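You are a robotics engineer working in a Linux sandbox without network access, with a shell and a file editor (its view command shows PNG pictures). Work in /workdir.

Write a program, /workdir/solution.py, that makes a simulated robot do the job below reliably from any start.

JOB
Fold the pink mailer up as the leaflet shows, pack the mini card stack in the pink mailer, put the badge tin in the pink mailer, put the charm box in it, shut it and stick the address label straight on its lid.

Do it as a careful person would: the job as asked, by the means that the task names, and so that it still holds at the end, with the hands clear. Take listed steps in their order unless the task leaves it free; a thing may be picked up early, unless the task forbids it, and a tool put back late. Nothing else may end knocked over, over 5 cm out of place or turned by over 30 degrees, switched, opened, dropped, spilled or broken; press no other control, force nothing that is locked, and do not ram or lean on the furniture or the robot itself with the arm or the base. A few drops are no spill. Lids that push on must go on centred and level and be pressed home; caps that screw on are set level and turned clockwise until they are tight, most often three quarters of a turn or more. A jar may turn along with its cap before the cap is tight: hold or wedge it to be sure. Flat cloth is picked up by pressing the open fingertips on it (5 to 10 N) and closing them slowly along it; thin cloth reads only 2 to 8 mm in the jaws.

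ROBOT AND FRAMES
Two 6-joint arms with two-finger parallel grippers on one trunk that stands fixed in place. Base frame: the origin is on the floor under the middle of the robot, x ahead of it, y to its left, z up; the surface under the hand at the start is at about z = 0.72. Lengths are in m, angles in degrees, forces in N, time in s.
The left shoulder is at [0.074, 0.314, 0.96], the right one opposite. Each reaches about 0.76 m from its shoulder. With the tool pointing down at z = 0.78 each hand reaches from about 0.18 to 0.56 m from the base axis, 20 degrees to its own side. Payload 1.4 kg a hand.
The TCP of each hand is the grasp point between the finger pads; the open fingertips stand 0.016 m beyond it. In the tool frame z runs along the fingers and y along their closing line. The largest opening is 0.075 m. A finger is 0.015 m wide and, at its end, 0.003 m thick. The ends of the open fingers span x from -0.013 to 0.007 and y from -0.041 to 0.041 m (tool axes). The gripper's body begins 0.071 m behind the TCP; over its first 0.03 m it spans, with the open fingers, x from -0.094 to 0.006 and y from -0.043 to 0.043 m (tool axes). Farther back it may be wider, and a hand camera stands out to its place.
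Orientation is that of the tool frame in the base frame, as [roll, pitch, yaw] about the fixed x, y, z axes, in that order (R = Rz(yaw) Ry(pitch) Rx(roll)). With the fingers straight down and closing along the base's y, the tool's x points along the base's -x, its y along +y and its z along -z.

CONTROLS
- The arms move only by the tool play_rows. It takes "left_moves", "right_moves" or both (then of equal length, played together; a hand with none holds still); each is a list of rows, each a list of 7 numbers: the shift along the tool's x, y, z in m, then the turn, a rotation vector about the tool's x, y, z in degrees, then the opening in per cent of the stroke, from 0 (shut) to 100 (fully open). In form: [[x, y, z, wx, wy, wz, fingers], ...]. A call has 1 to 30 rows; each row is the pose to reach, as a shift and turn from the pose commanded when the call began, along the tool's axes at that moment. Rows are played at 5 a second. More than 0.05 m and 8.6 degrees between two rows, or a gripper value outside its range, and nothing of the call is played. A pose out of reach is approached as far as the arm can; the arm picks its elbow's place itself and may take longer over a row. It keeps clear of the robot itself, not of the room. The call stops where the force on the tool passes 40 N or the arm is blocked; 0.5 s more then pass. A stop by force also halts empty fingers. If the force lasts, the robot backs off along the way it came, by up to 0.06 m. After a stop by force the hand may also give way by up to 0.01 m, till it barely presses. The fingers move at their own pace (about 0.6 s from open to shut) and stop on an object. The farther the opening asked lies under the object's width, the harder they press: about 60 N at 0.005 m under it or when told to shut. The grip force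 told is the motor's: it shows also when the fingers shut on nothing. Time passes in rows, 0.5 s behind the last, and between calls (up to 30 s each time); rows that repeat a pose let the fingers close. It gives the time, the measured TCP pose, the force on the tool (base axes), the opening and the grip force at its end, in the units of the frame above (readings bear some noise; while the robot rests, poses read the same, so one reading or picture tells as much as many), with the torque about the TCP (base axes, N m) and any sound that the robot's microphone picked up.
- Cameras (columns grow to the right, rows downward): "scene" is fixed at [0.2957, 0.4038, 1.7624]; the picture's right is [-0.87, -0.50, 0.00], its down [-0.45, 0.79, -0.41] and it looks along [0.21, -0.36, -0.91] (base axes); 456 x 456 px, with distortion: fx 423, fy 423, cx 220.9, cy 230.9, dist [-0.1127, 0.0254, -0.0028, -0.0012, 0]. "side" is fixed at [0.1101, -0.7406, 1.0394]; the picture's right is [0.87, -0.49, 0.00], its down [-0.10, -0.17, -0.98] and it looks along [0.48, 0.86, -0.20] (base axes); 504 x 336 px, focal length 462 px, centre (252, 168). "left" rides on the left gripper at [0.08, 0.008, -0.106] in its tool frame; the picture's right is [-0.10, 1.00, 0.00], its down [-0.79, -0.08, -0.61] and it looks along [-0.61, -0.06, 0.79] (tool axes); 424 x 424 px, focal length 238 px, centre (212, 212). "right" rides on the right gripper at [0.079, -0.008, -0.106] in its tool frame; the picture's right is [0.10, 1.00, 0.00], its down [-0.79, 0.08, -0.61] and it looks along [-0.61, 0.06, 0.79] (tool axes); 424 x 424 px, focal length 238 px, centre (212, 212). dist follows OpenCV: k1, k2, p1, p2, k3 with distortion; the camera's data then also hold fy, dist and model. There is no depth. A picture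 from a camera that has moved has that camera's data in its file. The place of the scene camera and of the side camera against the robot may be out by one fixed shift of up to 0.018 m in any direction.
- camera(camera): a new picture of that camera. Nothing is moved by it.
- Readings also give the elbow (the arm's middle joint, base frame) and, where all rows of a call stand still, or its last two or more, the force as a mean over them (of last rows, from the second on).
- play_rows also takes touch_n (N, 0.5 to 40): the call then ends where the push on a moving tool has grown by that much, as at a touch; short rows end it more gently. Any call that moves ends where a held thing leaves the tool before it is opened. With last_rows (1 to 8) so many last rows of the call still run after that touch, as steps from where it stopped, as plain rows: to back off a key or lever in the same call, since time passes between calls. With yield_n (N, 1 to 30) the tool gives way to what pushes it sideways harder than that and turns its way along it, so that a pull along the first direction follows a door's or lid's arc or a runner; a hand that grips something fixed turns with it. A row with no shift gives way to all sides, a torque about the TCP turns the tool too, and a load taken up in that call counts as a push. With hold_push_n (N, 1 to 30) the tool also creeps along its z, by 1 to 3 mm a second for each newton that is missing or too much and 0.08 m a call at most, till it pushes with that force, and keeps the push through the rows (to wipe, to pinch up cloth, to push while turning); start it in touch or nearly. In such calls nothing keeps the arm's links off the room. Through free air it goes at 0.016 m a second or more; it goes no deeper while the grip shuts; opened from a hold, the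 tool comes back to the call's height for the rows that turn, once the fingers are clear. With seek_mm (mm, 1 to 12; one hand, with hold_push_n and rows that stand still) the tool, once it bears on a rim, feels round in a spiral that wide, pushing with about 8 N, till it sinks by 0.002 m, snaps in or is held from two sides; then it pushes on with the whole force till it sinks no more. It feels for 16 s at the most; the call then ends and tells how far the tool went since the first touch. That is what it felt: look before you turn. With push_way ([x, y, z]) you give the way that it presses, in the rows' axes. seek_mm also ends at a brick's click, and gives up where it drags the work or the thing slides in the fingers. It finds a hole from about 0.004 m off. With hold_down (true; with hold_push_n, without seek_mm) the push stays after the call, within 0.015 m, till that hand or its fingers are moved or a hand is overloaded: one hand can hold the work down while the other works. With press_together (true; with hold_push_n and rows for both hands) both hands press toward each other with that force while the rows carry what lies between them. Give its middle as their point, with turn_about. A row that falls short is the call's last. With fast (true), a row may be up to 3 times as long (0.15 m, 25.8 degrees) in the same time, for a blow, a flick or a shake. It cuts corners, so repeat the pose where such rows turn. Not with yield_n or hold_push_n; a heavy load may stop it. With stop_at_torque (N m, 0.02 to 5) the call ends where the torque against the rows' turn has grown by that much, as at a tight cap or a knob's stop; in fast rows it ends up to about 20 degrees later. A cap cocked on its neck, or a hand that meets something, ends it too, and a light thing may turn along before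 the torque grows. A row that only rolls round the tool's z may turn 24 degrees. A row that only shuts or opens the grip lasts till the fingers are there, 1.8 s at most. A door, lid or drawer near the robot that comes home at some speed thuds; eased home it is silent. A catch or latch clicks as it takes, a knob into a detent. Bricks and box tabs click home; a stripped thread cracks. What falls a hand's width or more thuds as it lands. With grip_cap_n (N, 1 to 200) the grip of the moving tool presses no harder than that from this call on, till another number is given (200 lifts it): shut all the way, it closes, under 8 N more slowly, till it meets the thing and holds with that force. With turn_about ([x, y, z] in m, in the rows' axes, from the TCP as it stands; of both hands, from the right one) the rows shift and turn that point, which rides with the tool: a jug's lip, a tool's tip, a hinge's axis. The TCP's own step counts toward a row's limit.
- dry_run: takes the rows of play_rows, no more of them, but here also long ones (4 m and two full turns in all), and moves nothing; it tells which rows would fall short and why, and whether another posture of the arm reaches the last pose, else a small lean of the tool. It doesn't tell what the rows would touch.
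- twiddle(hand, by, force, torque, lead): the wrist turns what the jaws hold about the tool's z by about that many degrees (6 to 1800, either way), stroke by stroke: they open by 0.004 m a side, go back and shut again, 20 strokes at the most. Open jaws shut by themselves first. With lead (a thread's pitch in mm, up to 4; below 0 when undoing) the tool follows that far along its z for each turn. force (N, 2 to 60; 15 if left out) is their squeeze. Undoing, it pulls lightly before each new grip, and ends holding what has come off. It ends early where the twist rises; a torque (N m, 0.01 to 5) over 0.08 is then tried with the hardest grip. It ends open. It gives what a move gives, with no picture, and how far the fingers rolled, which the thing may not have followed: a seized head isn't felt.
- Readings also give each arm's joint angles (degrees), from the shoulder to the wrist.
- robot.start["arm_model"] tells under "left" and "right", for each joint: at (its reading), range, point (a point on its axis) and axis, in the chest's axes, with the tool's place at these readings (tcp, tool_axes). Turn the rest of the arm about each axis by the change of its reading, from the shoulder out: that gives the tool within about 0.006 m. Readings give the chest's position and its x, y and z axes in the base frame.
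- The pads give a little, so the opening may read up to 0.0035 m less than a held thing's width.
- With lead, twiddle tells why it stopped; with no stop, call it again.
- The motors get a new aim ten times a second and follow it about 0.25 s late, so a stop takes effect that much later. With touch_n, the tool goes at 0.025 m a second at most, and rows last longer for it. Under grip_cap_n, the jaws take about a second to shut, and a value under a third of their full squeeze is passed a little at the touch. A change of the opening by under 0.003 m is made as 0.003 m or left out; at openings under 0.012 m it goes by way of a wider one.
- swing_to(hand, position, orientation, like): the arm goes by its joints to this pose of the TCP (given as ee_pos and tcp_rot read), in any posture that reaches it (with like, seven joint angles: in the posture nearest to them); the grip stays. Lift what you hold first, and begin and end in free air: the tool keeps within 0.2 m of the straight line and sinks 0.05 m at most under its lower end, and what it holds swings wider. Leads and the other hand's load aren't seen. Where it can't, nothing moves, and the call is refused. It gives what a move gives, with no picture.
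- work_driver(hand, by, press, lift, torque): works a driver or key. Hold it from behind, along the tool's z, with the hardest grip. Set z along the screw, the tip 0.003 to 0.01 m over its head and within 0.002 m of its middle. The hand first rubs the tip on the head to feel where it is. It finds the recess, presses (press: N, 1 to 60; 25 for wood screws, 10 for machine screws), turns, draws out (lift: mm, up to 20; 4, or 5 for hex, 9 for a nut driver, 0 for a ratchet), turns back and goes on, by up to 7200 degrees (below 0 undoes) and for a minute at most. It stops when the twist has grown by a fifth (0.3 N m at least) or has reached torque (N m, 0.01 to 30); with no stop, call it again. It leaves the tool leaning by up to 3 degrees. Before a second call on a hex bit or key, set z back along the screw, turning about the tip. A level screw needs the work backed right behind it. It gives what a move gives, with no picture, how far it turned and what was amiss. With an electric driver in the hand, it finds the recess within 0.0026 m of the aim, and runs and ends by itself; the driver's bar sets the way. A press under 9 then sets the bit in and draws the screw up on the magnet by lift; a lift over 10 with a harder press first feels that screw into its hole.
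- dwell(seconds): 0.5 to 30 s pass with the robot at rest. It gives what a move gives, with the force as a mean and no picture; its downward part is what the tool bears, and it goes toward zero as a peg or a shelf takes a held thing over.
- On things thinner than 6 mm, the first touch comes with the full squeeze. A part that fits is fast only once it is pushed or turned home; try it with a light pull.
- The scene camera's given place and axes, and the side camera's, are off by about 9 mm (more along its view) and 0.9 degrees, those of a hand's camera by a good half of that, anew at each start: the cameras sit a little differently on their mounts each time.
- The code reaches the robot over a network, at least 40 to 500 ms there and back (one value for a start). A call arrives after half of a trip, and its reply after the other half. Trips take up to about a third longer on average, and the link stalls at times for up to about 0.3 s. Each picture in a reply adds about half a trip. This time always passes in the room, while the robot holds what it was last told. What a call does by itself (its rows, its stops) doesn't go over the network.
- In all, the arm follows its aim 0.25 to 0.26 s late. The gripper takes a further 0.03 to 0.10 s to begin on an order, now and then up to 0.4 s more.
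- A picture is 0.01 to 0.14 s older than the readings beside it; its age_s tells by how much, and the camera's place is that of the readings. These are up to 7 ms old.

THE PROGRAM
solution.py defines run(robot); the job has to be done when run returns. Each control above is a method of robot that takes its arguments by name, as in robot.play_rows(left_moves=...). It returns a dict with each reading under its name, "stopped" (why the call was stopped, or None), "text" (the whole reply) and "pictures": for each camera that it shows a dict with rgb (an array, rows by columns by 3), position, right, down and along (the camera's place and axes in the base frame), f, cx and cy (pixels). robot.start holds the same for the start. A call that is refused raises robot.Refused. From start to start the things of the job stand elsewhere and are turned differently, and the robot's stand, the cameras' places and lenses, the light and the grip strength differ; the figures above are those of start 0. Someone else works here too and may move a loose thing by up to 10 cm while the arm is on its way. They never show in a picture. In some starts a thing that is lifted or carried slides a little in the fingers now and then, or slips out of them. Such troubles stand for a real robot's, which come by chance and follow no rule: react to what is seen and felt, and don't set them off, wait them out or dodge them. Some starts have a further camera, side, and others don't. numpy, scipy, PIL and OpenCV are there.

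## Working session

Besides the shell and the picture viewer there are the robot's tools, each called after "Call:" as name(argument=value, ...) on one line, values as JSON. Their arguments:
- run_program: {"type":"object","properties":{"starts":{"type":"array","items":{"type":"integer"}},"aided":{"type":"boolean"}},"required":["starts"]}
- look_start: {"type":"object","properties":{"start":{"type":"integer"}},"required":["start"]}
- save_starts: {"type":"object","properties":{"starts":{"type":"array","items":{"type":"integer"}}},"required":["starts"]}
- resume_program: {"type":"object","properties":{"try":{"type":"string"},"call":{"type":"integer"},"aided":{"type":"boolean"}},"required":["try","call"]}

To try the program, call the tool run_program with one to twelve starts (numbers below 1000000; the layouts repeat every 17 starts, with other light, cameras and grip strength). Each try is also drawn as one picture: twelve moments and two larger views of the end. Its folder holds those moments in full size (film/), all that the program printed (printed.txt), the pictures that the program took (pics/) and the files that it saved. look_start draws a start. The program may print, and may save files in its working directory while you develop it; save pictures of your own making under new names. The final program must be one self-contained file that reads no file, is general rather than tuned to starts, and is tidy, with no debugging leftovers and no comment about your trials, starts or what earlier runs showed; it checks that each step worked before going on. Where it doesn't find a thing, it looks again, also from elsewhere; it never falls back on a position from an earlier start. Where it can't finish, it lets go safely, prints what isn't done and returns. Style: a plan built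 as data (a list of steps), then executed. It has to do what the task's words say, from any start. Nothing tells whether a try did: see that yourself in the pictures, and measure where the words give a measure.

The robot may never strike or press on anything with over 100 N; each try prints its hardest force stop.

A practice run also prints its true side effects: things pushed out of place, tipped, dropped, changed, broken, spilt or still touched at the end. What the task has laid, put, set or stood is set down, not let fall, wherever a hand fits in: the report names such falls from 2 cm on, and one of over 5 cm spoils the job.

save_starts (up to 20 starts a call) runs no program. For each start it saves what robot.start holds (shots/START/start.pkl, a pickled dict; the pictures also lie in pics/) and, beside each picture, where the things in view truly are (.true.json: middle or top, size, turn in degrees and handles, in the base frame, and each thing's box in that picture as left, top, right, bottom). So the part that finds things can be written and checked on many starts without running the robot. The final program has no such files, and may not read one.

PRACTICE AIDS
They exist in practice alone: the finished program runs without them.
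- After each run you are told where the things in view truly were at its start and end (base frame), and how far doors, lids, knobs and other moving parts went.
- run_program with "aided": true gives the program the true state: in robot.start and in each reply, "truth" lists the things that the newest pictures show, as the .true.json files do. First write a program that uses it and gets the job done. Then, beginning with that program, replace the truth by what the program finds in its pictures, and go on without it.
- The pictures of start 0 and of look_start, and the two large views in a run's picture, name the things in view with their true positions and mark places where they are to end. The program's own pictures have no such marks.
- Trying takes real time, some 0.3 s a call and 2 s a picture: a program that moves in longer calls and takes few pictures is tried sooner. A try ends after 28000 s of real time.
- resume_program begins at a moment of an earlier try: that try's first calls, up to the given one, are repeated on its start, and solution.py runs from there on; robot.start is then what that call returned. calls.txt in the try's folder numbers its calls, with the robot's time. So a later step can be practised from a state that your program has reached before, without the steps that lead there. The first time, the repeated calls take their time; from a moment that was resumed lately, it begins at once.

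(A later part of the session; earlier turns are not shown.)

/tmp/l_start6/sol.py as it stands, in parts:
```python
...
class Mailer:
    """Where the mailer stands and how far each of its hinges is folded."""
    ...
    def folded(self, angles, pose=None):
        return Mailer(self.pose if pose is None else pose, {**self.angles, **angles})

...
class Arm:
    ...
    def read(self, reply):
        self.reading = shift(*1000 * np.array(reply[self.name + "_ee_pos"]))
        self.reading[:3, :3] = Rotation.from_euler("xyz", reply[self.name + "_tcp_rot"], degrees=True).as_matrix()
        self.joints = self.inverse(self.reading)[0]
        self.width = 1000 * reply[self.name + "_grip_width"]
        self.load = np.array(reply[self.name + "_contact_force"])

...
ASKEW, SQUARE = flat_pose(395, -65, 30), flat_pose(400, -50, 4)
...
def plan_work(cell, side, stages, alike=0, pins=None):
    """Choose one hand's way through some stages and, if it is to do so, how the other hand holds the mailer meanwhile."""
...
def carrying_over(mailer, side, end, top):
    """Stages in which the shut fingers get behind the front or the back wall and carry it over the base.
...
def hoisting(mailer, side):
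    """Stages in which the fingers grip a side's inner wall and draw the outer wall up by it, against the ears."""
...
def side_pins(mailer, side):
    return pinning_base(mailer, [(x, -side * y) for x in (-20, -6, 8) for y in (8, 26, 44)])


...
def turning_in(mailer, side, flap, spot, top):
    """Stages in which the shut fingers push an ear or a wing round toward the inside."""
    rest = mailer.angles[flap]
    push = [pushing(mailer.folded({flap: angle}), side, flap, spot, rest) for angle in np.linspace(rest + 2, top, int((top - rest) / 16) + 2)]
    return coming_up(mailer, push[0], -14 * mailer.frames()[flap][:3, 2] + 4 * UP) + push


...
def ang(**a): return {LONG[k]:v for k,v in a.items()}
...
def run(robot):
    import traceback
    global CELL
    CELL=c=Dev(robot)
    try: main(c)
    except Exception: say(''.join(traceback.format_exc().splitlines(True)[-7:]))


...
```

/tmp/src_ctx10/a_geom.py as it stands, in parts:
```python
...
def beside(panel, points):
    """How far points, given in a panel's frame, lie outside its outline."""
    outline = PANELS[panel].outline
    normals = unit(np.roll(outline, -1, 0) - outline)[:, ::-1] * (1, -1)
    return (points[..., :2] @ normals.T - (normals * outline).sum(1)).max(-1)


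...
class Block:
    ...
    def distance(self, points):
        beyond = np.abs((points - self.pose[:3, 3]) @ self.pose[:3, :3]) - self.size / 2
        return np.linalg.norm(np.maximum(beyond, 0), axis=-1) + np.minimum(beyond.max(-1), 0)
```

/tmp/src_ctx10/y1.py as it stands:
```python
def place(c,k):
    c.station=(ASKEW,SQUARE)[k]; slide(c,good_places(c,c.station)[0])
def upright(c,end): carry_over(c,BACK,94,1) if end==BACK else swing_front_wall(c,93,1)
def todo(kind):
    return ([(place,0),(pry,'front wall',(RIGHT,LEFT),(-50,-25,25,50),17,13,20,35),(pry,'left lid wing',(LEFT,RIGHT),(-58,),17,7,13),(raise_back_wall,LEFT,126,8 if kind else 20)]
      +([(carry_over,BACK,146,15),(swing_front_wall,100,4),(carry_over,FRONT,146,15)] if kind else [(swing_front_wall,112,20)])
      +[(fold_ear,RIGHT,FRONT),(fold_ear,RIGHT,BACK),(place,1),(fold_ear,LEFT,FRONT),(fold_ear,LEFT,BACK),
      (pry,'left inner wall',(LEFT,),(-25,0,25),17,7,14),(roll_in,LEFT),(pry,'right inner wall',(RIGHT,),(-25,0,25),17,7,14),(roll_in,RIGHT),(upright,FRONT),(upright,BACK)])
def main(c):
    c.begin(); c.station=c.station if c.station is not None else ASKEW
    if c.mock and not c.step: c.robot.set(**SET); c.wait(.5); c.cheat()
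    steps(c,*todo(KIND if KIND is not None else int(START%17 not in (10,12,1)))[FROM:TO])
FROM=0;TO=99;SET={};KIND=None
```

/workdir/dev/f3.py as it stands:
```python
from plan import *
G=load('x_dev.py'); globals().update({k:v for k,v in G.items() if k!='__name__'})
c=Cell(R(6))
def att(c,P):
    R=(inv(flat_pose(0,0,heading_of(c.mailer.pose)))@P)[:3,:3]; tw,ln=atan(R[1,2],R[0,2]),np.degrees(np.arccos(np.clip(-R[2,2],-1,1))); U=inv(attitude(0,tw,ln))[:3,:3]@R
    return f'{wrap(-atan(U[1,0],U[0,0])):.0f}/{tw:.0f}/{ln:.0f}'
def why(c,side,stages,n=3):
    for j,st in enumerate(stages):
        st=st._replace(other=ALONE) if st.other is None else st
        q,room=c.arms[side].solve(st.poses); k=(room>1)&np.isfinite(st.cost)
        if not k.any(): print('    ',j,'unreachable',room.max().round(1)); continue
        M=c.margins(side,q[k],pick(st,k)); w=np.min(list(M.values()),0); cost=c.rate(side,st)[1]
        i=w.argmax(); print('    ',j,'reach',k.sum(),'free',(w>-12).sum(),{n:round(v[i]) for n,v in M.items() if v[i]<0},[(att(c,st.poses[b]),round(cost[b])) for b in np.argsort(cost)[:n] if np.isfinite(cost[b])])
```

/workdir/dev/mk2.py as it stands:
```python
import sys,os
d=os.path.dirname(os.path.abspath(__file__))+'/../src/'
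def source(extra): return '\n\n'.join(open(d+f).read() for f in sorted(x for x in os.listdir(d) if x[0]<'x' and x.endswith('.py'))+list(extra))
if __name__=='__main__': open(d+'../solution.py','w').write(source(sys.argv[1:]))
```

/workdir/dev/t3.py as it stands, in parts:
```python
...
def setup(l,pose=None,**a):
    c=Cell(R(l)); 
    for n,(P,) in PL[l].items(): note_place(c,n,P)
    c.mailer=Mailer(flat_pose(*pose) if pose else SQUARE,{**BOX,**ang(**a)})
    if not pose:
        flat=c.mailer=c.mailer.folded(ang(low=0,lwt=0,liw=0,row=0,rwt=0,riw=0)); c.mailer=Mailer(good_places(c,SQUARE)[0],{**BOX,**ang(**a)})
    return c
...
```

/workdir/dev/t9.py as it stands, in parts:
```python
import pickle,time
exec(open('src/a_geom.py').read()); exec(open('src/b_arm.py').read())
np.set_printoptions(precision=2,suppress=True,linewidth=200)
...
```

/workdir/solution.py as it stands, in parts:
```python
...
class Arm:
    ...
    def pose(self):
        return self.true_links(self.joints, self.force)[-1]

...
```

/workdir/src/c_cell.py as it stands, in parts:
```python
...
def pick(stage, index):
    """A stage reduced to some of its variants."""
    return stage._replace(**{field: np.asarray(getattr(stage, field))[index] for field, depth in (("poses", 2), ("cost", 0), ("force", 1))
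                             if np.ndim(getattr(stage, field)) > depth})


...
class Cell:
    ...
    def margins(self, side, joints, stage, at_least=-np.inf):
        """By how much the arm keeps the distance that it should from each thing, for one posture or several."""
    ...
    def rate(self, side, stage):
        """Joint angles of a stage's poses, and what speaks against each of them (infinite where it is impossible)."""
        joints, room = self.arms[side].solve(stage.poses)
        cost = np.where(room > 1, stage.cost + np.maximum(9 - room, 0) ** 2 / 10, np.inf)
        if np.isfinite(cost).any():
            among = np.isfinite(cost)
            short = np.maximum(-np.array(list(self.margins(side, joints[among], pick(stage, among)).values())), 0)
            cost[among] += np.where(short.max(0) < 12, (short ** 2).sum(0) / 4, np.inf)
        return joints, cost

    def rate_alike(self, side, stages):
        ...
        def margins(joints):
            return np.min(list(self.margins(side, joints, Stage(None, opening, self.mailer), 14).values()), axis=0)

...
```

```bash
cd /workdir; cat src/d_see.py; cat dev/loc2.py | head -50
```

```text
# ---------------------------------------------------------------- seeing the mailer

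COLOURS = {"pink": (190, 146, 158), "wood": (175, 155, 122), "white": (205, 205, 205), "paper": (160, 156, 150),
           "slate": (62, 66, 75), "blue": (55, 79, 110), "yellow": (195, 172, 68), "purple": (102, 70, 142),
           "teal": (50, 115, 118), "black": (32, 32, 33), "floor": (75, 58, 38), "red": (150, 85, 85)}


class Picture:
    """A picture, its camera's pose, and how pink each of its pixels is."""

    def __init__(self, data):
        self.rgb = np.asarray(data["rgb"], np.float32)
        self.focal, self.centre = vec(data["f"], data.get("fy", data["f"])), vec(data["cx"], data["cy"]) - 0.5
        self.distortion = np.zeros(5) if data.get("dist") is None else data["dist"]
        self.pose = self.given = camera_pose(data)
        red, green, blue = np.moveaxis(cv2.GaussianBlur(self.rgb, (0, 0), 0.6), -1, 0)
        magenta = np.sqrt(red * blue) - green
        clear = (magenta > 0.12 * green + 3) & (red > blue) & (red > 70)
        self.pink = magenta / (np.median(magenta[clear]) if clear.sum() > 200 else 35)
        self.cast = np.median(self.rgb[clear], axis=0) / COLOURS["pink"] if clear.sum() > 200 else np.ones(3)
        dark = (red < 0.42 * np.percentile(red, 85)) & (self.pink < 0.4)
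        self.hidden = cv2.dilate(cv2.morphologyEx(dark.astype(np.uint8), cv2.MORPH_OPEN, np.ones((6, 6))), np.ones((7, 7)))
        self.covered = np.pad(np.zeros(np.subtract(red.shape, 4), np.uint8), 2, constant_values=1)
        self.hidden |= self.covered

    @property
    def eye(self):
        return self.pose[:3, 3]

    def project(self, points):
        local = (points - self.eye) @ self.pose[:3, :3]
        x, y = np.moveaxis(np.clip(local[..., :2] / np.maximum(local[..., 2:], 1), -1.3, 1.3), -1, 0)
        k1, k2, p1, p2, k3 = self.distortion
        r = x * x + y * y
        radial = 1 + r * (k1 + r * (k2 + r * k3))
        return np.stack([x * radial + 2 * p1 * x * y + p2 * (r + 2 * x * x),
                         y * radial + 2 * p2 * x * y + p1 * (r + 2 * y * y)], -1) * self.focal + self.centre

    def at(self, image, pixels, order=1):
        return map_coordinates(image, np.moveaxis(pixels[..., ::-1], -1, 0), order=order, mode="nearest")

    def hide(self, centres, radii):
        """Mark the pixels that these balls cover."""
        depths = (centres - self.eye) @ self.pose[:3, 2]
        for pixel, radius, depth in zip(self.project(centres), radii, depths):
            if depth > 1.5 * radius + 20:
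                cv2.circle(self.covered, tuple(int(round(p)) for p in pixel), int(self.focal[0] * (radius + 2) / depth + 1), 1, -1)
        self.hidden |= self.covered


def card_model():
    """Points along all panels' outlines with their outward directions, and the planes that bound each panel."""
    owners, points, outward, planes = [], [], [], np.tile(vec(0, 0, 0, -1), (len(PANELS), 10, 1))
    for index, panel in enumerate(PANELS.values()):
        planes[index, :2] = (0, 0, 1, -CARD / 2), (0, 0, -1, -CARD / 2)
        for k, (a, b) in enumerate(zip(panel.outline, np.roll(panel.outline, -1, 0))):
            normal = np.r_[unit(b - a)[::-1] * (1, -1), 0]
            planes[index, 2 + k] = np.r_[normal, -normal[:2] @ a]
            count = int(np.linalg.norm(b - a) / 5)
            for share in (np.arange(count) + 0.5) / max(count, 1):
                owners.append(index), points.append(np.r_[a + (b - a) * share, 0]), outward.append(normal)
    return np.array(owners), np.array(points), np.array(outward), planes


OWNERS, OUTLINE, OUTWARD, PLANES = card_model()


def carried_by(hinge):
    """The panels that turn with a hinge."""
    names = [hinge]
    for name, panel in PANELS.items():
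        names += [name] * (panel.parent in names)
    return names


CARRIED = {hinge: np.isin(list(PANELS), carried_by(hinge)) for hinge in PANELS}
Edges = namedtuple("Edges", "owners points outward pixels normals slopes")


def first_hits(frames, eye, points):
    """For the lines of sight through points: the panel met first (-1 for none), and whether on one of its faces."""
    planes = (PLANES @ inv(frames)).reshape(-1, 4).astype(np.float32)
    rates = ((points - eye).astype(np.float32) @ planes[:, :3].T).reshape(-1, *PLANES.shape[:2])
    rates[np.abs(rates) < 1e-6] = 1e-6
    crossings = -(planes @ np.r_[eye, 1].astype(np.float32)).reshape(PLANES.shape[:2]) / rates
    entries, exits = np.where(rates < 0, crossings, 0), np.where(rates > 0, crossings, np.inf).min(-1)
    depths = entries.max(-1)
    depths[depths >= exits] = np.inf
    panels, rays = depths.argmin(1), np.arange(len(points))
    met = np.isfinite(depths[rays, panels])
    return np.where(met, panels, -1), met & (entries[rays, panels].argmax(-1) < 2)


def visible_edges(picture, mailer, among=slice(None)):
    """The points at which a pink face should border on something else in a picture."""
    frames = np.array(list(mailer.frames().values()))
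    owners, own = OWNERS[among], frames[OWNERS[among]]
    points = own[:, :3, 3] + np.einsum("nij,nj->ni", own[:, :3, :3], OUTLINE[among])
    outward = np.einsum("nij,nj->ni", own[:, :3, :3], OUTWARD[among])
    points += own[:, :3, 2] * CARD / 2 * np.sign(((picture.eye - points) * own[:, :3, 2]).sum(1))[:, None]
    pixels = picture.project(points)
    rates = np.stack([picture.project(points + step) - pixels for step in np.eye(3)], -1)
    along = np.einsum("nij,nj->ni", rates, np.cross(own[:, :3, 2], outward))
    normals = unit(along[:, ::-1] * (1, -1) + 1e-9)
    slopes = np.einsum("ni,nij->nj", normals, rates)
    scale = (slopes * outward).sum(1, keepdims=True)
    edges = Edges(owners, points, outward, pixels, normals * np.sign(scale), slopes * np.sign(scale))
    keep = np.flatnonzero((picture.at(picture.hidden, pixels, 0) == 0) & (np.abs(scale[:, 0]) > 0.15) & (np.linalg.norm(along, axis=1) > 0.15))
    step = outward[keep] / np.abs(scale[keep])
    keep = keep[(seen := ~first_hits(frames, picture.eye, points[keep] + 2.4 * step)[1])]
    inside, face = first_hits(frames, picture.eye, points[keep] - 2 * step[seen])
    return Edges(*[field[keep[face & (inside == owners[keep])]] for field in edges])


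def edge_offsets(picture, edges, reach):
    """How far outward of each expected edge the pink ends in the picture, and how clearly."""
    steps = np.arange(-reach - 2, reach + 2.1, 0.5)
    pixels = edges.pixels[:, None] + steps[:, None] * edges.normals[:, None]
    pink = picture.at(picture.pink, pixels)
    capped = np.clip(pink, 0, 0.8) / 0.8
    clearness = (capped[:, :-8] + capped[:, 1:-7] + capped[:, 2:-6]) / 3 - np.minimum(capped[:, 6:-2], capped[:, 8:])
    fall = pink[:, 2:-6] - pink[:, 6:-2]
    rating = np.clip(clearness, 0, 1) * np.clip(fall, 0, 1.5) * np.exp(-(steps[4:-4] / reach) ** 2) * (picture.at(picture.hidden, pixels[:, 4:-4], 0) == 0)
    rows, best = np.arange(len(pink)), np.clip(rating.argmax(1), 1, len(steps) - 10)
    before, peak, after = (fall[rows, best + k] for k in (-1, 0, 1))
    offsets = steps[4 + best] + np.clip(0.25 * (after - before) / np.maximum(2 * peak - before - after, 1e-3), -0.75, 0.75)
    return offsets, np.clip(clearness[rows, best], 0, 1) * (rating[rows, best] > 0.03)


def agreement(picture, mailer, among=slice(None), reach=2.5):
    """For each edge point that should be in view, how well the picture bears it out (0 to 1)."""
    offsets, clearness = edge_offsets(picture, visible_edges(picture, mailer, among), reach)
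    return np.clip(clearness / 0.6, 0, 1) / (1 + (offsets / (0.7 * reach)) ** 4)


def scan(picture, pose, ranges, steps, radius, template):
    """The pose, within ranges of x, y and heading, at which a template's points meet the highest values.

    For each step's size the template gives images, points in the thing's frame, and their weights.
    """
    scale = picture.focal[0] / np.linalg.norm(picture.eye - pose[:3, 3])
    for step in steps:
        sizes = vec(step, step, np.degrees(step / radius))
        x, y, heading = grid(*[np.arange(-n, n + 1) * size for n, size in zip(np.ceil(ranges / sizes), sizes)])
        poses, ratings = pose @ shift(x, y) @ turn(2, heading), 0
        for image, points, weights in template(step):
            blurred = cv2.GaussianBlur(image, (0, 0), max(0.5 * step * scale, 0.6))
            ratings += np.concatenate([picture.at(blurred, picture.project(apply(part, points)), int(step * scale < 1.5)) @ weights
                                       for part in np.array_split(poses, len(poses) // 2000 + 1)])
        pose, ranges = poses[ratings.argmax()], 1.4 * sizes * (np.asarray(ranges) > 0)
    return pose


def search(picture, mailer, distance, angle):
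    """The mailer moved over the table, by up to this distance and angle, to where its outline suits the picture best."""
    pink = np.where(picture.hidden, 0.5, np.clip(picture.pink * 2 - 0.5, 0, 1)).astype(np.float32)
    frames = np.array(list(mailer.frames().values()))
    points = frames[OWNERS, :3, 3] + np.einsum("nij,nj->ni", frames[OWNERS, :3, :3], OUTLINE)
    outward = np.einsum("nij,nj->ni", frames[OWNERS, :3, :3], OUTWARD)
    rim = np.flatnonzero(first_hits(frames, picture.eye, points + 10 * outward)[0] < 0)
    rim = rim[::len(rim) // 120 + 1]
    pairs = apply(inv(mailer.pose), np.concatenate([points[rim] - 9 * outward[rim], points[rim] + 9 * outward[rim]]))
    return mailer.folded({}, scan(picture, mailer.pose, (distance, distance, angle), (14, 6, 2.5), 170,
                                  lambda step: [(pink, pairs, np.repeat([1, -1], len(rim)))]))


def fit(picture, mailer, spread, hinges, reaches=(10, 7, 5, 4, 3, 3), start=None):
    """The mailer adjusted to a picture's edges, and the information that these hold on its pose and the named hinges.

    `spread` tells how unsure its pose is (shifts and turns in its own frame), `hinges` how unsure each angle.
    """
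    weights, state = np.r_[spread, list(hinges.values())] ** -2.0, start or mailer
    for reach in reaches:
        edges, frames = visible_edges(picture, state), state.frames()
        offsets, clearness = edge_offsets(picture, edges, reach)
        turning = [np.radians(np.cross(edges.points - frame[:3, 3], edges.slopes) @ frame[:3, :3])
                   for frame in [state.pose] + [frames[name] for name in hinges]]
        rates = np.column_stack([edges.slopes @ state.pose[:3, :3], turning[0]]
                                + [-rate[:, 1] * CARRIED[name][edges.owners] for name, rate in zip(hinges, turning[1:])])
        known = np.r_[six_of(inv(mailer.pose) @ state.pose), [state.angles[name] - mailer.angles[name] for name in hinges]]
        change = np.zeros(len(weights))
        for tolerance in np.linspace(reach, max(reach / 4, 0.8), 5):
            trust = 0.4 * clearness ** 2 / (1 + ((offsets - rates @ change) / tolerance) ** 2) ** 2
            information = rates.T @ (trust[:, None] * rates)
            change = np.linalg.solve(information + np.diag(weights), rates.T @ (trust * offsets) - weights * known)
        state = state.folded({name: state.angles[name] + step for name, step in zip(hinges, change[6:])}, state.pose @ pose_of(change[:6]))
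    return state, information


# ---------------------------------------------------------------- calibrating

ARM_SPREAD = np.repeat(vec(2, 2, 10, 1, 6, 0.6), 3)
SCENE_SPREAD = np.repeat(vec(14, 1.0), 3)
HAND_JITTER = np.repeat(vec(0.7, 0.2), 3)
SEEN_FINGERTIPS = vec((4.7, -39.2, 14.8), (4.7, 39.2, 14.8))
LINE_OF_SIGHT = unit(vec(-0.3, 0, 1))
Sighting = namedtuple("Sighting", "side picture joints mailer weight")


def photograph(cell, side=None):
    """A picture of one hand's camera or of the scene camera, with the camera's calibrated pose and the arms marked."""
    name = SIDE.get(side, "scene")
    for _ in range(4 if side else 0):
        before = cell.arms[side].reading
        cell.wait(0.5)
        if np.abs(cell.arms[side].reading - before).max() < 1:
            break
    picture = Picture(cell.call("camera", camera=name)["pictures"][name])
    picture.cast = cell.casts.setdefault(name, picture.cast)
    picture.pose = cell.arms[side].pose @ cell.arms[side].true_lens() if side else picture.given @ pose_of(cell.scene_error)
    if side:
        burden = cell.arms[side].burden
        picture.hide(apply(cell.arms[side].pose, burden[None, :3]), burden[3:])
    for other in set(SIDE) - {side}:
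        arm = cell.arms[other]
        links = arm.true_links(arm.joints)
        picture.hide(*arm.balls(links, arm.width))
        for a, b in zip(links[1:3], links[2:4]):
            picture.hide(np.linspace(a[:3, 3], b[:3, 3], 10), np.full(10, 35))
    return picture


def viewing(cell, side, point, distances, attitudes, cost=0.0):
    """The best of the poses in which a hand's camera sees a point from one of these distances, clear of the fingers."""
    lens = cell.arms[side].lens[:3, 3]
    poses = np.concatenate([placed(attitudes, point, lens + distance * LINE_OF_SIGHT) for distance in distances])
    cost = (cost + np.zeros((len(distances), len(attitudes))) + np.arange(len(distances))[:, None]).ravel()
    return cell.choose(side, [Stage(poses, OPEN, cell.mailer, (), cost), Stage(shift(z=-35) @ poses, OPEN, cell.mailer)])[0].poses


def fingertip_pixels(pictures, arm):
    """Where the open fingers end in a hand's pictures; they are what stays dark in all of them."""
    light = np.percentile([picture.rgb.max(2) for picture in pictures], 75, axis=0).astype(np.float32)
    found = []
    for u, v in pictures[0].project(apply(pictures[0].pose @ inv(arm.lens), SEEN_FINGERTIPS)).astype(int) - 45:
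        window = cv2.resize(light[v:v + 100, u:u + 90], None, fx=4, fy=4)
        labels = cv2.connectedComponents((window < (np.percentile(window, 2) + np.median(window[:200])) / 2).astype(np.uint8))[1]
        rows, columns = np.nonzero(labels == np.bincount(labels[-1], minlength=2)[1:].argmax() + 1)
        if not len(rows) or rows.min() == 0:
            raise Trouble(f"the {arm.name} hand's fingertips are not seen")
        found.append((u + (columns[rows < rows.min() + 5].mean() + 0.5) / 4 - 0.5, v + rows.min() / 4 - 0.5))
    return np.array(found)


def sight(cell, side):
    """How the flat mailer lies before a camera, and how much that finding counts; None if it is not made out."""
    picture = photograph(cell, side)
    mailer, information = fit(picture, cell.mailer, (40, 40, 20, 4, 4, 8), {}, (16, 12, 9, 6, 4, 3, 2, 2), search(picture, cell.mailer, 42, 9))
    borne_out = agreement(picture, mailer)
    if borne_out.sum() < 35 or borne_out.mean() < 0.7:
        return None
    doubt = inv(information + 1e-4 * np.eye(6))
    if side:
        tool = inv(mailer.pose) @ cell.arms[side].pose
        lever = np.transpose([six_of(tool @ pose_of(step) @ inv(tool)) for step in np.diag(HAND_JITTER)])
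        doubt += lever @ lever.T
    return Sighting(side, picture, side and cell.arms[side].joints, inv(picture.pose) @ mailer.pose, inv(np.linalg.cholesky(doubt)))


def explain(cell, sightings, fingertips):
    """Adjust the arms, the cameras and the mailer's place to all sightings; tells how badly each is then met."""
    def misfits(values):
        cell.arms[LEFT].errors, cell.arms[RIGHT].errors, cell.scene_error, place = np.split(values, (18, 36, 42))
        cell.mailer = Mailer(flat_pose(*place))
        cameras = {None: iter([s.picture.given @ pose_of(cell.scene_error) for s in sightings if not s.side])}
        for side in {s.side for s in sightings} - {None}:
            arm = cell.arms[side]
            cameras[side] = iter(arm.true_links(np.array([s.joints for s in sightings if s.side == side]))[-1] @ arm.true_lens())
        parts = [s.weight @ six_of(inv(next(cameras[s.side]) @ s.mailer) @ cell.mailer.pose) for s in sightings]
        for side, (picture, pixels) in fingertips.items():
            seen = picture.project(apply(picture.pose @ inv(cell.arms[side].true_lens()), SEEN_FINGERTIPS))
            parts.append((seen - pixels).ravel() / 0.5)
        return np.concatenate(parts + [values[:42] / np.r_[ARM_SPREAD, ARM_SPREAD, SCENE_SPREAD]])

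    start = np.r_[cell.arms[LEFT].errors, cell.arms[RIGHT].errors, cell.scene_error, cell.mailer.pose[:2, 3], heading_of(cell.mailer.pose)]
    best = least_squares(misfits, start, loss="soft_l1", f_scale=2.5, x_scale="jac", max_nfev=8).x
    return np.linalg.norm(misfits(best)[:6 * len(sightings)].reshape(-1, 6), axis=1)


def varied_views(cell, side, count):
    """Poses for looking at the flat mailer whose joint angles differ as much as they can."""
    attitudes = ATTITUDES[-ATTITUDES[:, 2, 2] > cos(50)]
    lens = cell.arms[side].lens[:3, 3]
    poses = np.concatenate([placed(attitudes, apply(cell.mailer.pose, vec(x, side * y, 0)), lens + 250 * LINE_OF_SIGHT)
                            for x, y in ((-40, 0), (0, 90), (60, 0), (110, 40))])
    joints, cost = cell.rate(side, Stage(poses, OPEN, cell.mailer))
    good = np.flatnonzero(cost + cell.rate(side, Stage(shift(z=-45) @ poses, OPEN, cell.mailer))[1] < 1)
    if len(good) < count:
        raise Trouble(f"the {SIDE[side]} hand cannot get a view of the mailer")
    chosen = [good[np.linalg.norm(joints[good] - np.median(joints[good], axis=0), axis=1).argmin()]]
    while len(chosen) < count:
        chosen.append(good[np.linalg.norm((joints[good, None] - joints[chosen]) * (1, 1, 1, 1, 1, 0.6), axis=2).min(1).argmax()])
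    return poses[chosen[:1] + sorted(chosen[1:], key=lambda i: joints[i, 5])]


def calibrate(cell):
    """Find the flat mailer and, by looking at it from many sides, the errors of the arms and of the cameras."""
    for side in SIDE:
        cell.park(side)
    cell.mailer = search(photograph(cell), Mailer(flat_pose(360, -90, 0)), 240, 54)
    sightings, fingertips = [sight(cell, None)], {}
    if sightings[0] is None:
        raise Trouble("the flat mailer is not seen")
    for side in SIDE:
        for pose in varied_views(cell, side, 7):
            cell.travel(side, pose, OPEN)
            sightings += filter(None, [sight(cell, side)])
            misfits = explain(cell, sightings, fingertips)
        pictures = [s.picture for s in sightings if s.side == side]
        if len(pictures) < 5:
            raise Trouble(f"the {SIDE[side]} camera has too few good views of the mailer")
        fingertips[side] = pictures[0], fingertip_pixels(pictures, cell.arms[side])
        cell.park(side)
    misfits = explain(cell, sightings + list(filter(None, [sight(cell, None)])), fingertips)
    say("   misfits", misfits)
    if np.sort(misfits)[-2] > 6 or misfits[[0, -1]].max() > 6:
        raise Trouble("the pictures of the mailer do not agree")


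# ---------------------------------------------------------------- following the mailer

def swept(picture, mailer, paths):
    """Of several ways in which the mailer may be folded, the one that the picture bears out best."""
    return mailer.folded(max(paths, key=lambda angles: (agreement(picture, mailer.folded(angles), reach=3) - 0.4).sum()))


def span(hinge, low, high):
    """Angles of a hinge between two bounds, in steps that suit the length of what it carries."""
    step = 2 if hinge in ("back wall", "lid") or "outer" in hinge else 3.5
    return [{hinge: angle} for angle in np.arange(low, high + 1, step)]


def follow_mailer(picture, mailer, choices, moved, height):
    """The mailer as a picture shows it, how well it does, and how unsure the pose and the angles then are."""
    hinges = {name: 0.7 + angle / 25 for name, angle in list(mailer.angles.items())[1:] if angle > 2}
    hinges.update({name: 12 for paths in choices for name in paths[0]})
    spread = np.r_[moved, moved, height, height / 3, height / 3, moved / 2]
    state = search(picture, mailer, moved, moved / 3) if moved > 10 else mailer
    state = fit(picture, state, spread, hinges, (10, 7, 5))[0]
    for paths in choices:
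        state = swept(picture, state, paths + [{}])
    guess = mailer.folded({name: state.angles[name] for paths in choices for name in paths[0]})
    state, information = fit(picture, guess, spread, hinges, (5, 4, 3, 3), state)
    doubts = np.sqrt(np.diag(inv(information + np.diag(np.r_[spread, list(hinges.values())] ** -2.0))))
    return state, agreement(picture, state), dict(zip(hinges, doubts[6:]), pose=np.linalg.norm(doubts[[0, 1, 5]]))


def look(cell, side=None, choices=(), moved=14.0):
    """Bring the model of the mailer up to date with a new picture, and give that picture.

    `choices` are lists of ways in which parts of it may be folded. If it is not where it was, it is looked for.
    """
    picture = photograph(cell, side)
    for reach in (moved, 130):
        guess = cell.mailer if reach == moved else search(photograph(cell), cell.mailer, reach, 36)
        state, borne_out, doubts = follow_mailer(picture, guess, choices, max(moved, 14 * (reach != moved)), 3.0 if side else 0.7)
        cell.looked(picture, state, borne_out, doubts)
        if borne_out.sum() > 25 and borne_out.mean() > 0.6:
            cell.mailer = state
            return picture
    raise Trouble("the mailer is not made out")
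"""python3 dev/loc2.py START file... [k=v]: run src on the mock; film -> v/a.png"""
import sys,os; sys.path.insert(0,os.path.dirname(__file__))
from sim import *
from mk2 import source
def program(start,*files):
    os.makedirs('/tmp/l_start%s'%start,exist_ok=True); os.chdir('/tmp/l_start%s'%start)
    G={'__name__':'sol'}; open('sol.py','w').write(source(files)); exec(compile(source(files),'/tmp/l_start%s/sol.py'%start,'exec'),G); G['say']=print; return G
def report(s): print('near',s.near,'hits',sorted(set((a[0]+a.split('_',1)[1],b) for a,b in s.hits if not(a.split('_')[1][0]=='f' and a[-1]=='0' and b.replace('_',' ') in list(PAN)+['table']))))
if __name__=='__main__':
    kw={a.split('=')[0]:eval(a.split('=',1)[1]) for a in sys.argv if '=' in a}; film=kw.pop('film',1); eye=kw.pop('eye',None); win=kw.pop('win',None); over=kw.pop('G',{}); log=kw.pop('log',None)
    s=Sim(int(sys.argv[1])%17,**kw); G=program(sys.argv[1],*[a for a in sys.argv[2:] if '=' not in a]); G.update(over); s.filming=film; s.log=log
    if eye: s.eye=eye
    try: G['run'](s)
    finally:
        report(s)
        if s.film: s.sheet(HERE+'/../v/a.png',s.film[int(win[0]/film):int(win[1]/film)] if win else None)
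```

```bash
cd /workdir; python3 - <<'E'
s=open('src/c_cell.py').read()
old=s[s.index("        if np.isfinite(cost).any():\n            among = np.isfinite(cost)"):s.index("        return joints, cost\n")]
new='''        possible = np.flatnonzero(np.isfinite(cost))
        for among in (possible[i:i + 150] for i in range(0, len(possible), 150)):
            short = np.maximum(-np.array(list(self.margins(side, joints[among], pick(stage, among)).values())), 0)
            cost[among] += np.where(short.max(0) < 12, (short ** 2).sum(0) / 4, np.inf)
'''
open('/tmp/c_new.py','w').write(s.replace(old,new))
E
cat > dev/t2.py <<'E'
from t3 import *
import resource,cProfile,pstats
G['say']=lambda *a:None
c=setup(1); m=c.mailer=Mailer(SQUARE,ang(fw=80,bw=80,llw=10,rfe=72,rbe=72,lfe=72,lbe=72,liw=22,riw=22))
def go():
    plan_work(c, 1, hoisting(c.mailer, 1), 11, side_pins(c.mailer, 1))
    plan_work(c, 1, turning_in(c.mailer.folded(ang(lfe=0)), 1, 'left front ear', (34, 17), 140), 2, side_pins(c.mailer, 1))
    plan_work(c, 1, carrying_over(c.mailer.folded(ang(bw=60,lbe=0,rbe=0,lfe=0,rfe=0)), 1, 1, 146), 2, side_pins(c.mailer, 1))
t=time.process_time(); cProfile.run('go()','/tmp/prof'); print(time.process_time()-t, resource.getrusage(0).ru_maxrss//1024,'MB')
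pstats.Stats('/tmp/prof').sort_stats('tottime').print_stats(7)
E
cd dev; python3 t2.py | grep -v '^$' | cut -c1-130; cp /tmp/c_new.py ../src/c_cell.py; python3 t2.py | grep -v '^$'| cut -c1-130; env | grep -i thread; free -m
```

```text
               total        used        free      shared  buff/cache   available
Mem:            3984         375        3483          13         354        3609
Swap:              0           0           0Traceback (most recent call last):
  File "/workdir/dev/t2.py", line 9, in <module>
    t=time.process_time(); cProfile.run('go()','/tmp/prof'); print(time.process_time()-t, resource.getrusage(0).ru_maxrss//1024,'MB')
                           ~~~~~~~~~~~~^^^^^^^^^^^^^^^^^^^^
    return _pyprofile._Utils(Profile).run(statement, filename, sort)
           ~~~~~~~~~~~~~~~~~~~~~~~~~~~~~~^^^^^^^^^^^^^^^^^^^^^^^^^^^
    prof.run(statement)
    ~~~~~~~~^^^^^^^^^^^
    return self.runctx(cmd, dict, dict)
           ~~~~~~~~~~~^^^^^^^^^^^^^^^^^
    exec(cmd, globals, locals)
    ~~~~^^^^^^^^^^^^^^^^^^^^^^
  File "<string>", line 1, in <module>
  File "/workdir/dev/t2.py", line 8, in go
    plan_work(c, 1, carrying_over(c.mailer.folded(ang(bw=60,lbe=0,rbe=0,lfe=0,rfe=0)), 1, 1, 146), 2, side_pins(c.mailer, 1))
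    ~~~~~~~~~^^^^^^^^^^^^^^^^^^^^^^^^^^^^^^^^^^^^^^^^^^^^^^^^^^^^^^^^^^^^^^^^^^^^^^^^^^^^^^^^^^^^^^^^^^^^^^^^^^^^^^^^^^^^^^^^
  File "/tmp/sol.py", line 1195, in plan_work
    way = picks(stages, cell.thread(side, stages, alike))
                        ~~~~~~~~~~~^^^^^^^^^^^^^^^^^^^^^
  File "/tmp/sol.py", line 548, in thread
    raise Trouble(f"no clear way for the {SIDE[side]} hand")
sol.Trouble: no clear way for the left hand
Traceback (most recent call last):
  File "/workdir/dev/t2.py", line 9, in <module>
    t=time.process_time(); cProfile.run('go()','/tmp/prof'); print(time.process_time()-t, resource.getrusage(0).ru_maxrss//1024,'MB')
                           ~~~~~~~~~~~~^^^^^^^^^^^^^^^^^^^^
  File "<string>", line 1, in <module>
  File "/workdir/dev/t2.py", line 8, in go
    plan_work(c, 1, carrying_over(c.mailer.folded(ang(bw=60,lbe=0,rbe=0,lfe=0,rfe=0)), 1, 1, 146), 2, side_pins(c.mailer, 1))
    ~~~~~~~~~^^^^^^^^^^^^^^^^^^^^^^^^^^^^^^^^^^^^^^^^^^^^^^^^^^^^^^^^^^^^^^^^^^^^^^^^^^^^^^^^^^^^^^^^^^^^^^^^^^^^^^^^^^^^^^^^
  File "/tmp/sol.py", line 1195, in plan_work
    way = picks(stages, cell.thread(side, stages, alike))
                        ~~~~~~~~~~~^^^^^^^^^^^^^^^^^^^^^
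  File "/tmp/sol.py", line 548, in thread
    raise Trouble(f"no clear way for the {SIDE[side]} hand")
sol.Trouble: no clear way for the left hand
```

```bash
cd /workdir/dev; sed -i '/carrying_over/d' t2.py; python3 t2.py 2>&1| grep -v '^$'| cut -c1-130 | tail -12
```

```text
Sat Dec 26 19:28:15 2026    /tmp/prof
         1444301 function calls in 5.135 seconds
   Ordered by: internal time
   List reduced from 206 to 7 due to restriction <7>
   ncalls  tottime  percall  cumtime  percall filename:lineno(function)
    22062    1.721    0.000    1.721    0.000 {method 'reduce' of 'numpy.ufunc' objects}
      290    0.334    0.001    1.654    0.006 /tmp/sol.py:188(distance)
     4483    0.278    0.000    1.274    0.000 /tmp/sol.py:160(beside)
     3820    0.264    0.000    0.963    0.000 /tmp/sol.py:301(torques)
       78    0.236    0.003    0.281    0.004 /tmp/sol.py:392(apart)
     1133    0.234    0.000    0.554    0.000 /tmp/sol.py:274(links)
```

```bash
cd /workdir; python3 - <<'E'
s=open('src/a_geom.py').read()
s=s.replace("    return (points[..., :2] @ normals.T - (normals * outline).sum(1)).max(-1)","    return np.max([points[..., 0] * a + points[..., 1] * b - (a * u + b * v) for (a, b), (u, v) in zip(normals, outline)], axis=0)")
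s=s.replace("""        beyond = np.abs((points - self.pose[:3, 3]) @ self.pose[:3, :3]) - self.size / 2
        return np.linalg.norm(np.maximum(beyond, 0), axis=-1) + np.minimum(beyond.max(-1), 0)""","""        beyond = np.moveaxis(np.abs((points - self.pose[:3, 3]) @ self.pose[:3, :3]) - self.size / 2, -1, 0).copy()
        return np.linalg.norm(np.maximum(beyond, 0), axis=0) + np.minimum(beyond.max(0), 0)""")
open('src/a_geom.py','w').write(s)
E
cd dev; python3 t2.py 2>&1| grep -v '^$'| cut -c1-130 | head -12; cd ..; python3 dev/mk2.py x_dev.py y1.py; python3 -c "import ast;ast.parse(open('solution.py').read())"; tail -5 solution.py; grep -n "^GOON\|^STEP" solution.py
```

```text
3.882451207 132 MB
Sat Dec 26 19:28:31 2026    /tmp/prof
         1472141 function calls in 3.953 seconds
   Ordered by: internal time
   List reduced from 208 to 7 due to restriction <7>
   ncalls  tottime  percall  cumtime  percall filename:lineno(function)
    17579    0.377    0.000    0.377    0.000 {method 'reduce' of 'numpy.ufunc' objects}
      290    0.355    0.001    0.923    0.003 /tmp/sol.py:188(distance)
     4483    0.297    0.000    0.478    0.000 /tmp/sol.py:160(beside)
     3820    0.275    0.000    1.002    0.000 /tmp/sol.py:301(torques)
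       78    0.260    0.003    0.306    0.004 /tmp/sol.py:392(apart)
     1133    0.236    0.000    0.571    0.001 /tmp/sol.py:274(links)
def main(c):
    c.begin(); c.station=c.station if c.station is not None else ASKEW
    if c.mock and not c.step: c.robot.set(**SET); c.wait(.5); c.cheat()
    steps(c,*todo(KIND if KIND is not None else int(START%17 not in (10,12,1)))[FROM:TO])
FROM=0;TO=99;SET={};KIND=None
1675:STEP = 0
2211:GOON=1; RESCUE=1; VERBOSE=1; TEXT=0; CALIBRATE=0
```

Call:
run_program(starts=[0,1,3,4,6,8,10,11,12,13,14,15], aided=true)

```text
start 0: the program ran to its end; ended at 1359 s after 699 calls; force stops 0; side effects: none; picture: runs/047_start0/film.png
truly, at the start (base frame, m): pink mailer middle [0.454, 0.009, 0.721], turned -91.0 degrees; mini card stack middle [0.682, 0.254, 0.734], turned -122.0 degrees; pink mailer inside top [0.458, 0.009, 0.723], turned -91.0 degrees; badge tin middle [0.597, 0.292, 0.734], turned -136.0 degrees; charm box middle [0.543, 0.369, 0.734], turned -131.0 degrees; address label middle [0.491, -0.324, 0.795], turned -122.0 degrees; pink mailer right front ear middle [0.372, -0.098, 0.721], turned to -0.0 degrees (shut 90.0, open 0.0); pink mailer front wall middle [0.372, 0.01, 0.721], turned to 0.0 degrees (shut 90.0, open 0.0); pink mailer right outer wall middle [0.453, -0.111, 0.721], turned to -0.0 degrees (shut 90.0, open 0.0); pink mailer left front ear middle [0.374, 0.117, 0.721], turned to -0.0 degrees (shut 90.0, open 0.0); pink mailer right wall top middle [0.453, -0.146, 0.721], turned to -0.0 degrees (shut 90.0, open 0.0); pink mailer right inner wall middle [0.453, -0.18, 0.721], turned to -0.0 degrees (shut 90.0, open 0.0); pink mailer left outer wall middle [0.455, 0.129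, 0.721], turned to -0.0 degrees (shut 90.0, open 0.0); pink mailer right back ear middle [0.535, -0.099, 0.721], turned to 0.0 degrees (shut 90.0, open 0.0); pink mailer back wall middle [0.538, 0.008, 0.721], turned to -0.0 degrees (shut 90.0, open 0.0); pink mailer left wall top middle [0.456, 0.164, 0.721], turned to -0.0 degrees (shut 90.0, open 0.0)
truly, at the end (base frame, m): pink mailer middle [0.373, -0.079, 0.721], turned -65.0 degrees; mini card stack middle [0.682, 0.254, 0.734], turned -122.0 degrees; pink mailer inside top [0.376, -0.077, 0.723], turned -65.0 degrees; badge tin middle [0.381, -0.074, 0.731], turned -164.0 degrees; charm box middle [0.384, -0.076, 0.747], turned 117.0 degrees; address label middle [0.491, -0.324, 0.795], turned -122.0 degrees; pink mailer front wall middle [0.323, -0.102, 0.752], turned to 83.5 degrees (shut 90.0, open 0.0); pink mailer left lid wing middle [0.418, 0.052, 0.825], turned to 19.3 degrees (shut 90.0, open 0.0); pink mailer right inner wall middle [0.417, -0.171, 0.791], turned to 70.9 degrees (shut 90.0, open 0.0); pink mailer right front ear middle [0.381, -0.172, 0.754], turned to 83.5 degrees (shut 90.0, open 0.0); pink mailer tuck flap middle [0.475, -0.03, 0.891], turned to 55.0 degrees (shut 90.0, open 0.0); pink mailer right wall top middle [0.428, -0.196, 0.773], turned to 31.5 degrees (shut 90.0, open 0.0); pink mailer right outer wall middle [0.42, -0.177, 0.746], turned to 49.8 degrees (shut 90.0, open 0.0); pink mailer right back ear middle [0.453, -0.14, 0.758], turned to 78.8 degrees (shut 90.0, open 0.0); pink mailer left front ear middle [0.305, -0.013, 0.754], turned to 81.1 degrees (shut 90.0, open 0.0); pink mailer left inner wall middle [0.329, 0.014, 0.79], turned to 78.5 degrees (shut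 90.0, open 0.0)
truly, parts that move: pink mailer right front ear turns from 90 (shut) to 0 (open) degrees: -0 at the start, -9.8 to 145.7 on the way, 83.5 at the end; pink mailer front wall turns from 90 (shut) to 0 (open) degrees: 0 at the start, 0 to 139.6 on the way, 83.5 at the end; pink mailer right outer wall turns from 90 (shut) to 0 (open) degrees: -0 at the start, -0.2 to 90.5 on the way, 49.8 at the end; pink mailer left front ear turns from 90 (shut) to 0 (open) degrees: -0 at the start, -9.8 to 141.8 on the way, 81.1 at the end; pink mailer right wall top turns from 90 (shut) to 0 (open) degrees: -0 at the start, -1 to 57.5 on the way, 31.5 at the end; pink mailer right inner wall turns from 90 (shut) to 0 (open) degrees: -0 at the start, -0.1 to 127.2 on the way, 70.9 at the end; pink mailer left outer wall turns from 90 (shut) to 0 (open) degrees: -0 at the start, -0.1 to 94.3 on the way, 50.2 at the end; pink mailer right back ear turns from 90 (shut) to 0 (open) degrees: 0 at the start, -7.4 to 138.2 on the way, 78.8 at the end

start 1: the program ran to its end; ended at 1207 s after 644 calls; force stops 0; side effects: none; picture: runs/047_start1/film.png
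truly, at the start (base frame, m): pink mailer middle [0.466, -0.103, 0.721], turned -82.0 degrees; mini card stack middle [0.611, 0.164, 0.734], turned -114.0 degrees; pink mailer inside top [0.47, -0.102, 0.723], turned -82.0 degrees; badge tin middle [0.522, 0.188, 0.734], turned -128.0 degrees; charm box middle [0.456, 0.257, 0.734], turned -123.0 degrees; address label middle [0.518, -0.432, 0.795], turned -119.0 degrees; pink mailer front wall middle [0.384, -0.114, 0.721], turned to 0.0 degrees (shut 90.0, open 0.0); pink mailer right front ear middle [0.399, -0.22, 0.721], turned to -0.0 degrees (shut 90.0, open 0.0); pink mailer left front ear middle [0.371, -0.007, 0.721], turned to -0.0 degrees (shut 90.0, open 0.0); pink mailer right outer wall middle [0.482, -0.222, 0.721], turned to -0.0 degrees (shut 90.0, open 0.0); pink mailer right wall top middle [0.486, -0.256, 0.721], turned to -0.0 degrees (shut 90.0, open 0.0); pink mailer left outer wall middle [0.45, 0.016, 0.721], turned to -0.0 degrees (shut 90.0, open 0.0); pink mailer right inner wall middle [0.491, -0.29, 0.721], turned to -0.0 degrees (shut 90.0, open 0.0); pink mailer left wall top middle [0.445, 0.051, 0.721], turned to -0.0 degrees (shut 90.0, open 0.0); pink mailer back wall middle [0.548, -0.092, 0.721], turned to -0.0 degrees (shut 90.0, open 0.0); pink mailer right back ear middle [0.561, -0.198, 0.721], turned to 0.0 degrees (shut 90.0, open 0.0)
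truly, at the end (base frame, m): pink mailer middle [0.346, -0.031, 0.721], turned -100.0 degrees; mini card stack middle [0.351, -0.032, 0.731], turned 81.0 degrees; pink mailer inside top [0.35, -0.031, 0.723], turned -100.0 degrees; badge tin middle [0.351, -0.032, 0.747], turned 160.0 degrees; charm box middle [0.349, -0.036, 0.763], turned 81.0 degrees; address label middle [0.518, -0.432, 0.795], turned -119.0 degrees; pink mailer left inner wall middle [0.364, 0.072, 0.792], turned to 72.3 degrees (shut 90.0, open 0.0); pink mailer left front ear middle [0.311, 0.065, 0.759], turned to 83.0 degrees (shut 90.0, open 0.0); pink mailer right lid wing middle [0.445, -0.149, 0.813], turned to 0.1 degrees (shut 90.0, open 0.0); pink mailer left wall top middle [0.369, 0.097, 0.773], turned to 27.9 degrees (shut 90.0, open 0.0); pink mailer front wall middle [0.277, -0.018, 0.747], turned to 53.6 degrees (shut 90.0, open 0.0); pink mailer left outer wall middle [0.365, 0.077, 0.746], turned to 49.9 degrees (shut 90.0, open 0.0); pink mailer left back ear middle [0.412, 0.048, 0.759], turned to 80.8 degrees (shut 90.0, open 0.0); pink mailer tuck flap middle [0.482, -0.054, 0.88], turned to 54.9 degrees (shut 90.0, open 0.0); pink mailer back wall middle [0.415, -0.043, 0.747], turned to 53.7 degrees (shut 90.0, open 0.0); pink mailer lid middle [0.462, -0.051, 0.813], turned to 0.8 degrees (shut 90.0, open 0.0)
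truly, parts that move: pink mailer front wall turns from 90 (shut) to 0 (open) degrees: 0 at the start, 0 to 111.2 on the way, 53.6 at the end; pink mailer right front ear turns from 90 (shut) to 0 (open) degrees: -0 at the start, -0 to 149.8 on the way, 85.1 at the end; pink mailer left front ear turns from 90 (shut) to 0 (open) degrees: -0 at the start, -0 to 145.3 on the way, 83 at the end; pink mailer right outer wall turns from 90 (shut) to 0 (open) degrees: -0 at the start, -0.4 to 5.8 on the way, 0.1 at the end; pink mailer right wall top turns from 90 (shut) to 0 (open) degrees: -0 at the start, -0.1 to 1.1 on the way, -0 at the end; pink mailer left outer wall turns from 90 (shut) to 0 (open) degrees: -0 at the start, -0.2 to 95.6 on the way, 49.9 at the end; pink mailer right inner wall turns from 90 (shut) to 0 (open) degrees: -0 at the start, -0.1 to 0.2 on the way, 0.1 at the end; pink mailer left wall top turns from 90 (shut) to 0 (open) degrees: -0 at the start, -1.9 to 56 on the way, 27.9 at the end

start 3: the program ran to its end; ended at 1402 s after 796 calls; force stops 1, the hardest at 40 N; side effects: none; picture: runs/047_start3/film.png
truly, at the start (base frame, m): pink mailer middle [0.27, -0.141, 0.721], turned -62.0 degrees; mini card stack middle [0.441, 0.16, 0.734], turned -99.0 degrees; pink mailer inside top [0.273, -0.139, 0.723], turned -62.0 degrees; badge tin middle [0.349, 0.16, 0.734], turned -113.0 degrees; charm box middle [0.268, 0.209, 0.734], turned -108.0 degrees; address label middle [0.382, -0.495, 0.795], turned -72.0 degrees; pink mailer left lid wing middle [0.367, 0.025, 0.721], turned to 0.0 degrees (shut 90.0, open 0.0); pink mailer left back ear middle [0.291, -0.008, 0.721], turned to 0.0 degrees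 (shut 90.0, open 0.0); gift project board middle [0.356, 0.19, 0.723], turned -103.0 degrees; pink mailer left wall top middle [0.197, -0.004, 0.721], turned to -0.0 degrees (shut 90.0, open 0.0); pink mailer left inner wall middle [0.181, 0.026, 0.721], turned to -0.0 degrees (shut 90.0, open 0.0); pink mailer left outer wall middle [0.213, -0.035, 0.721], turned to -0.0 degrees (shut 90.0, open 0.0); pink mailer lid middle [0.415, -0.063, 0.721], turned to -0.0 degrees (shut 90.0, open 0.0); pink mailer back wall middle [0.343, -0.102, 0.721], turned to -0.0 degrees (shut 90.0, open 0.0); pink mailer tuck flap middle [0.483, -0.027, 0.721], turned to -0.0 degrees (shut 90.0, open 0.0); pink mailer front wall middle [0.197, -0.18, 0.721], turned to 0.0 degrees (shut 90.0, open 0.0)
truly, at the end (base frame, m): pink mailer middle [0.338, -0.054, 0.721], turned -71.0 degrees; mini card stack middle [0.345, -0.043, 0.731], turned -71.0 degrees; pink mailer inside top [0.342, -0.052, 0.723], turned -71.0 degrees; badge tin middle [0.382, 0.157, 0.734], turned -104.0 degrees; charm box middle [0.265, 0.208, 0.734], turned -103.0 degrees; address label middle [0.382, -0.495, 0.795], turned -72.0 degrees; pink mailer right inner wall middle [0.373, -0.157, 0.798], turned to 71.2 degrees (shut 90.0, open 0.0); pink mailer right front ear middle [0.334, -0.143, 0.754], turned to 94.6 degrees (shut 90.0, open 0.0); pink mailer front wall middle [0.286, -0.071, 0.752], turned to 83.5 degrees (shut 90.0, open 0.0); pink mailer right wall top middle [0.38, -0.177, 0.773], turned to 13.9 degrees (shut 90.0, open 0.0); pink mailer left lid wing middle [0.399, 0.072, 0.824], turned to 14.7 degrees (shut 90.0, open 0.0); pink mailer right outer wall middle [0.373, -0.156, 0.746],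 turned to 50.7 degrees (shut 90.0, open 0.0); pink mailer tuck flap middle [0.444, -0.018, 0.891], turned to 55.1 degrees (shut 90.0, open 0.0); pink mailer right back ear middle [0.41, -0.123, 0.759], turned to 81.4 degrees (shut 90.0, open 0.0); pink mailer left inner wall middle [0.299, 0.062, 0.798], turned to 71.4 degrees (shut 90.0, open 0.0); pink mailer lid middle [0.436, -0.021, 0.822], turned to 1.1 degrees (shut 90.0, open 0.0)
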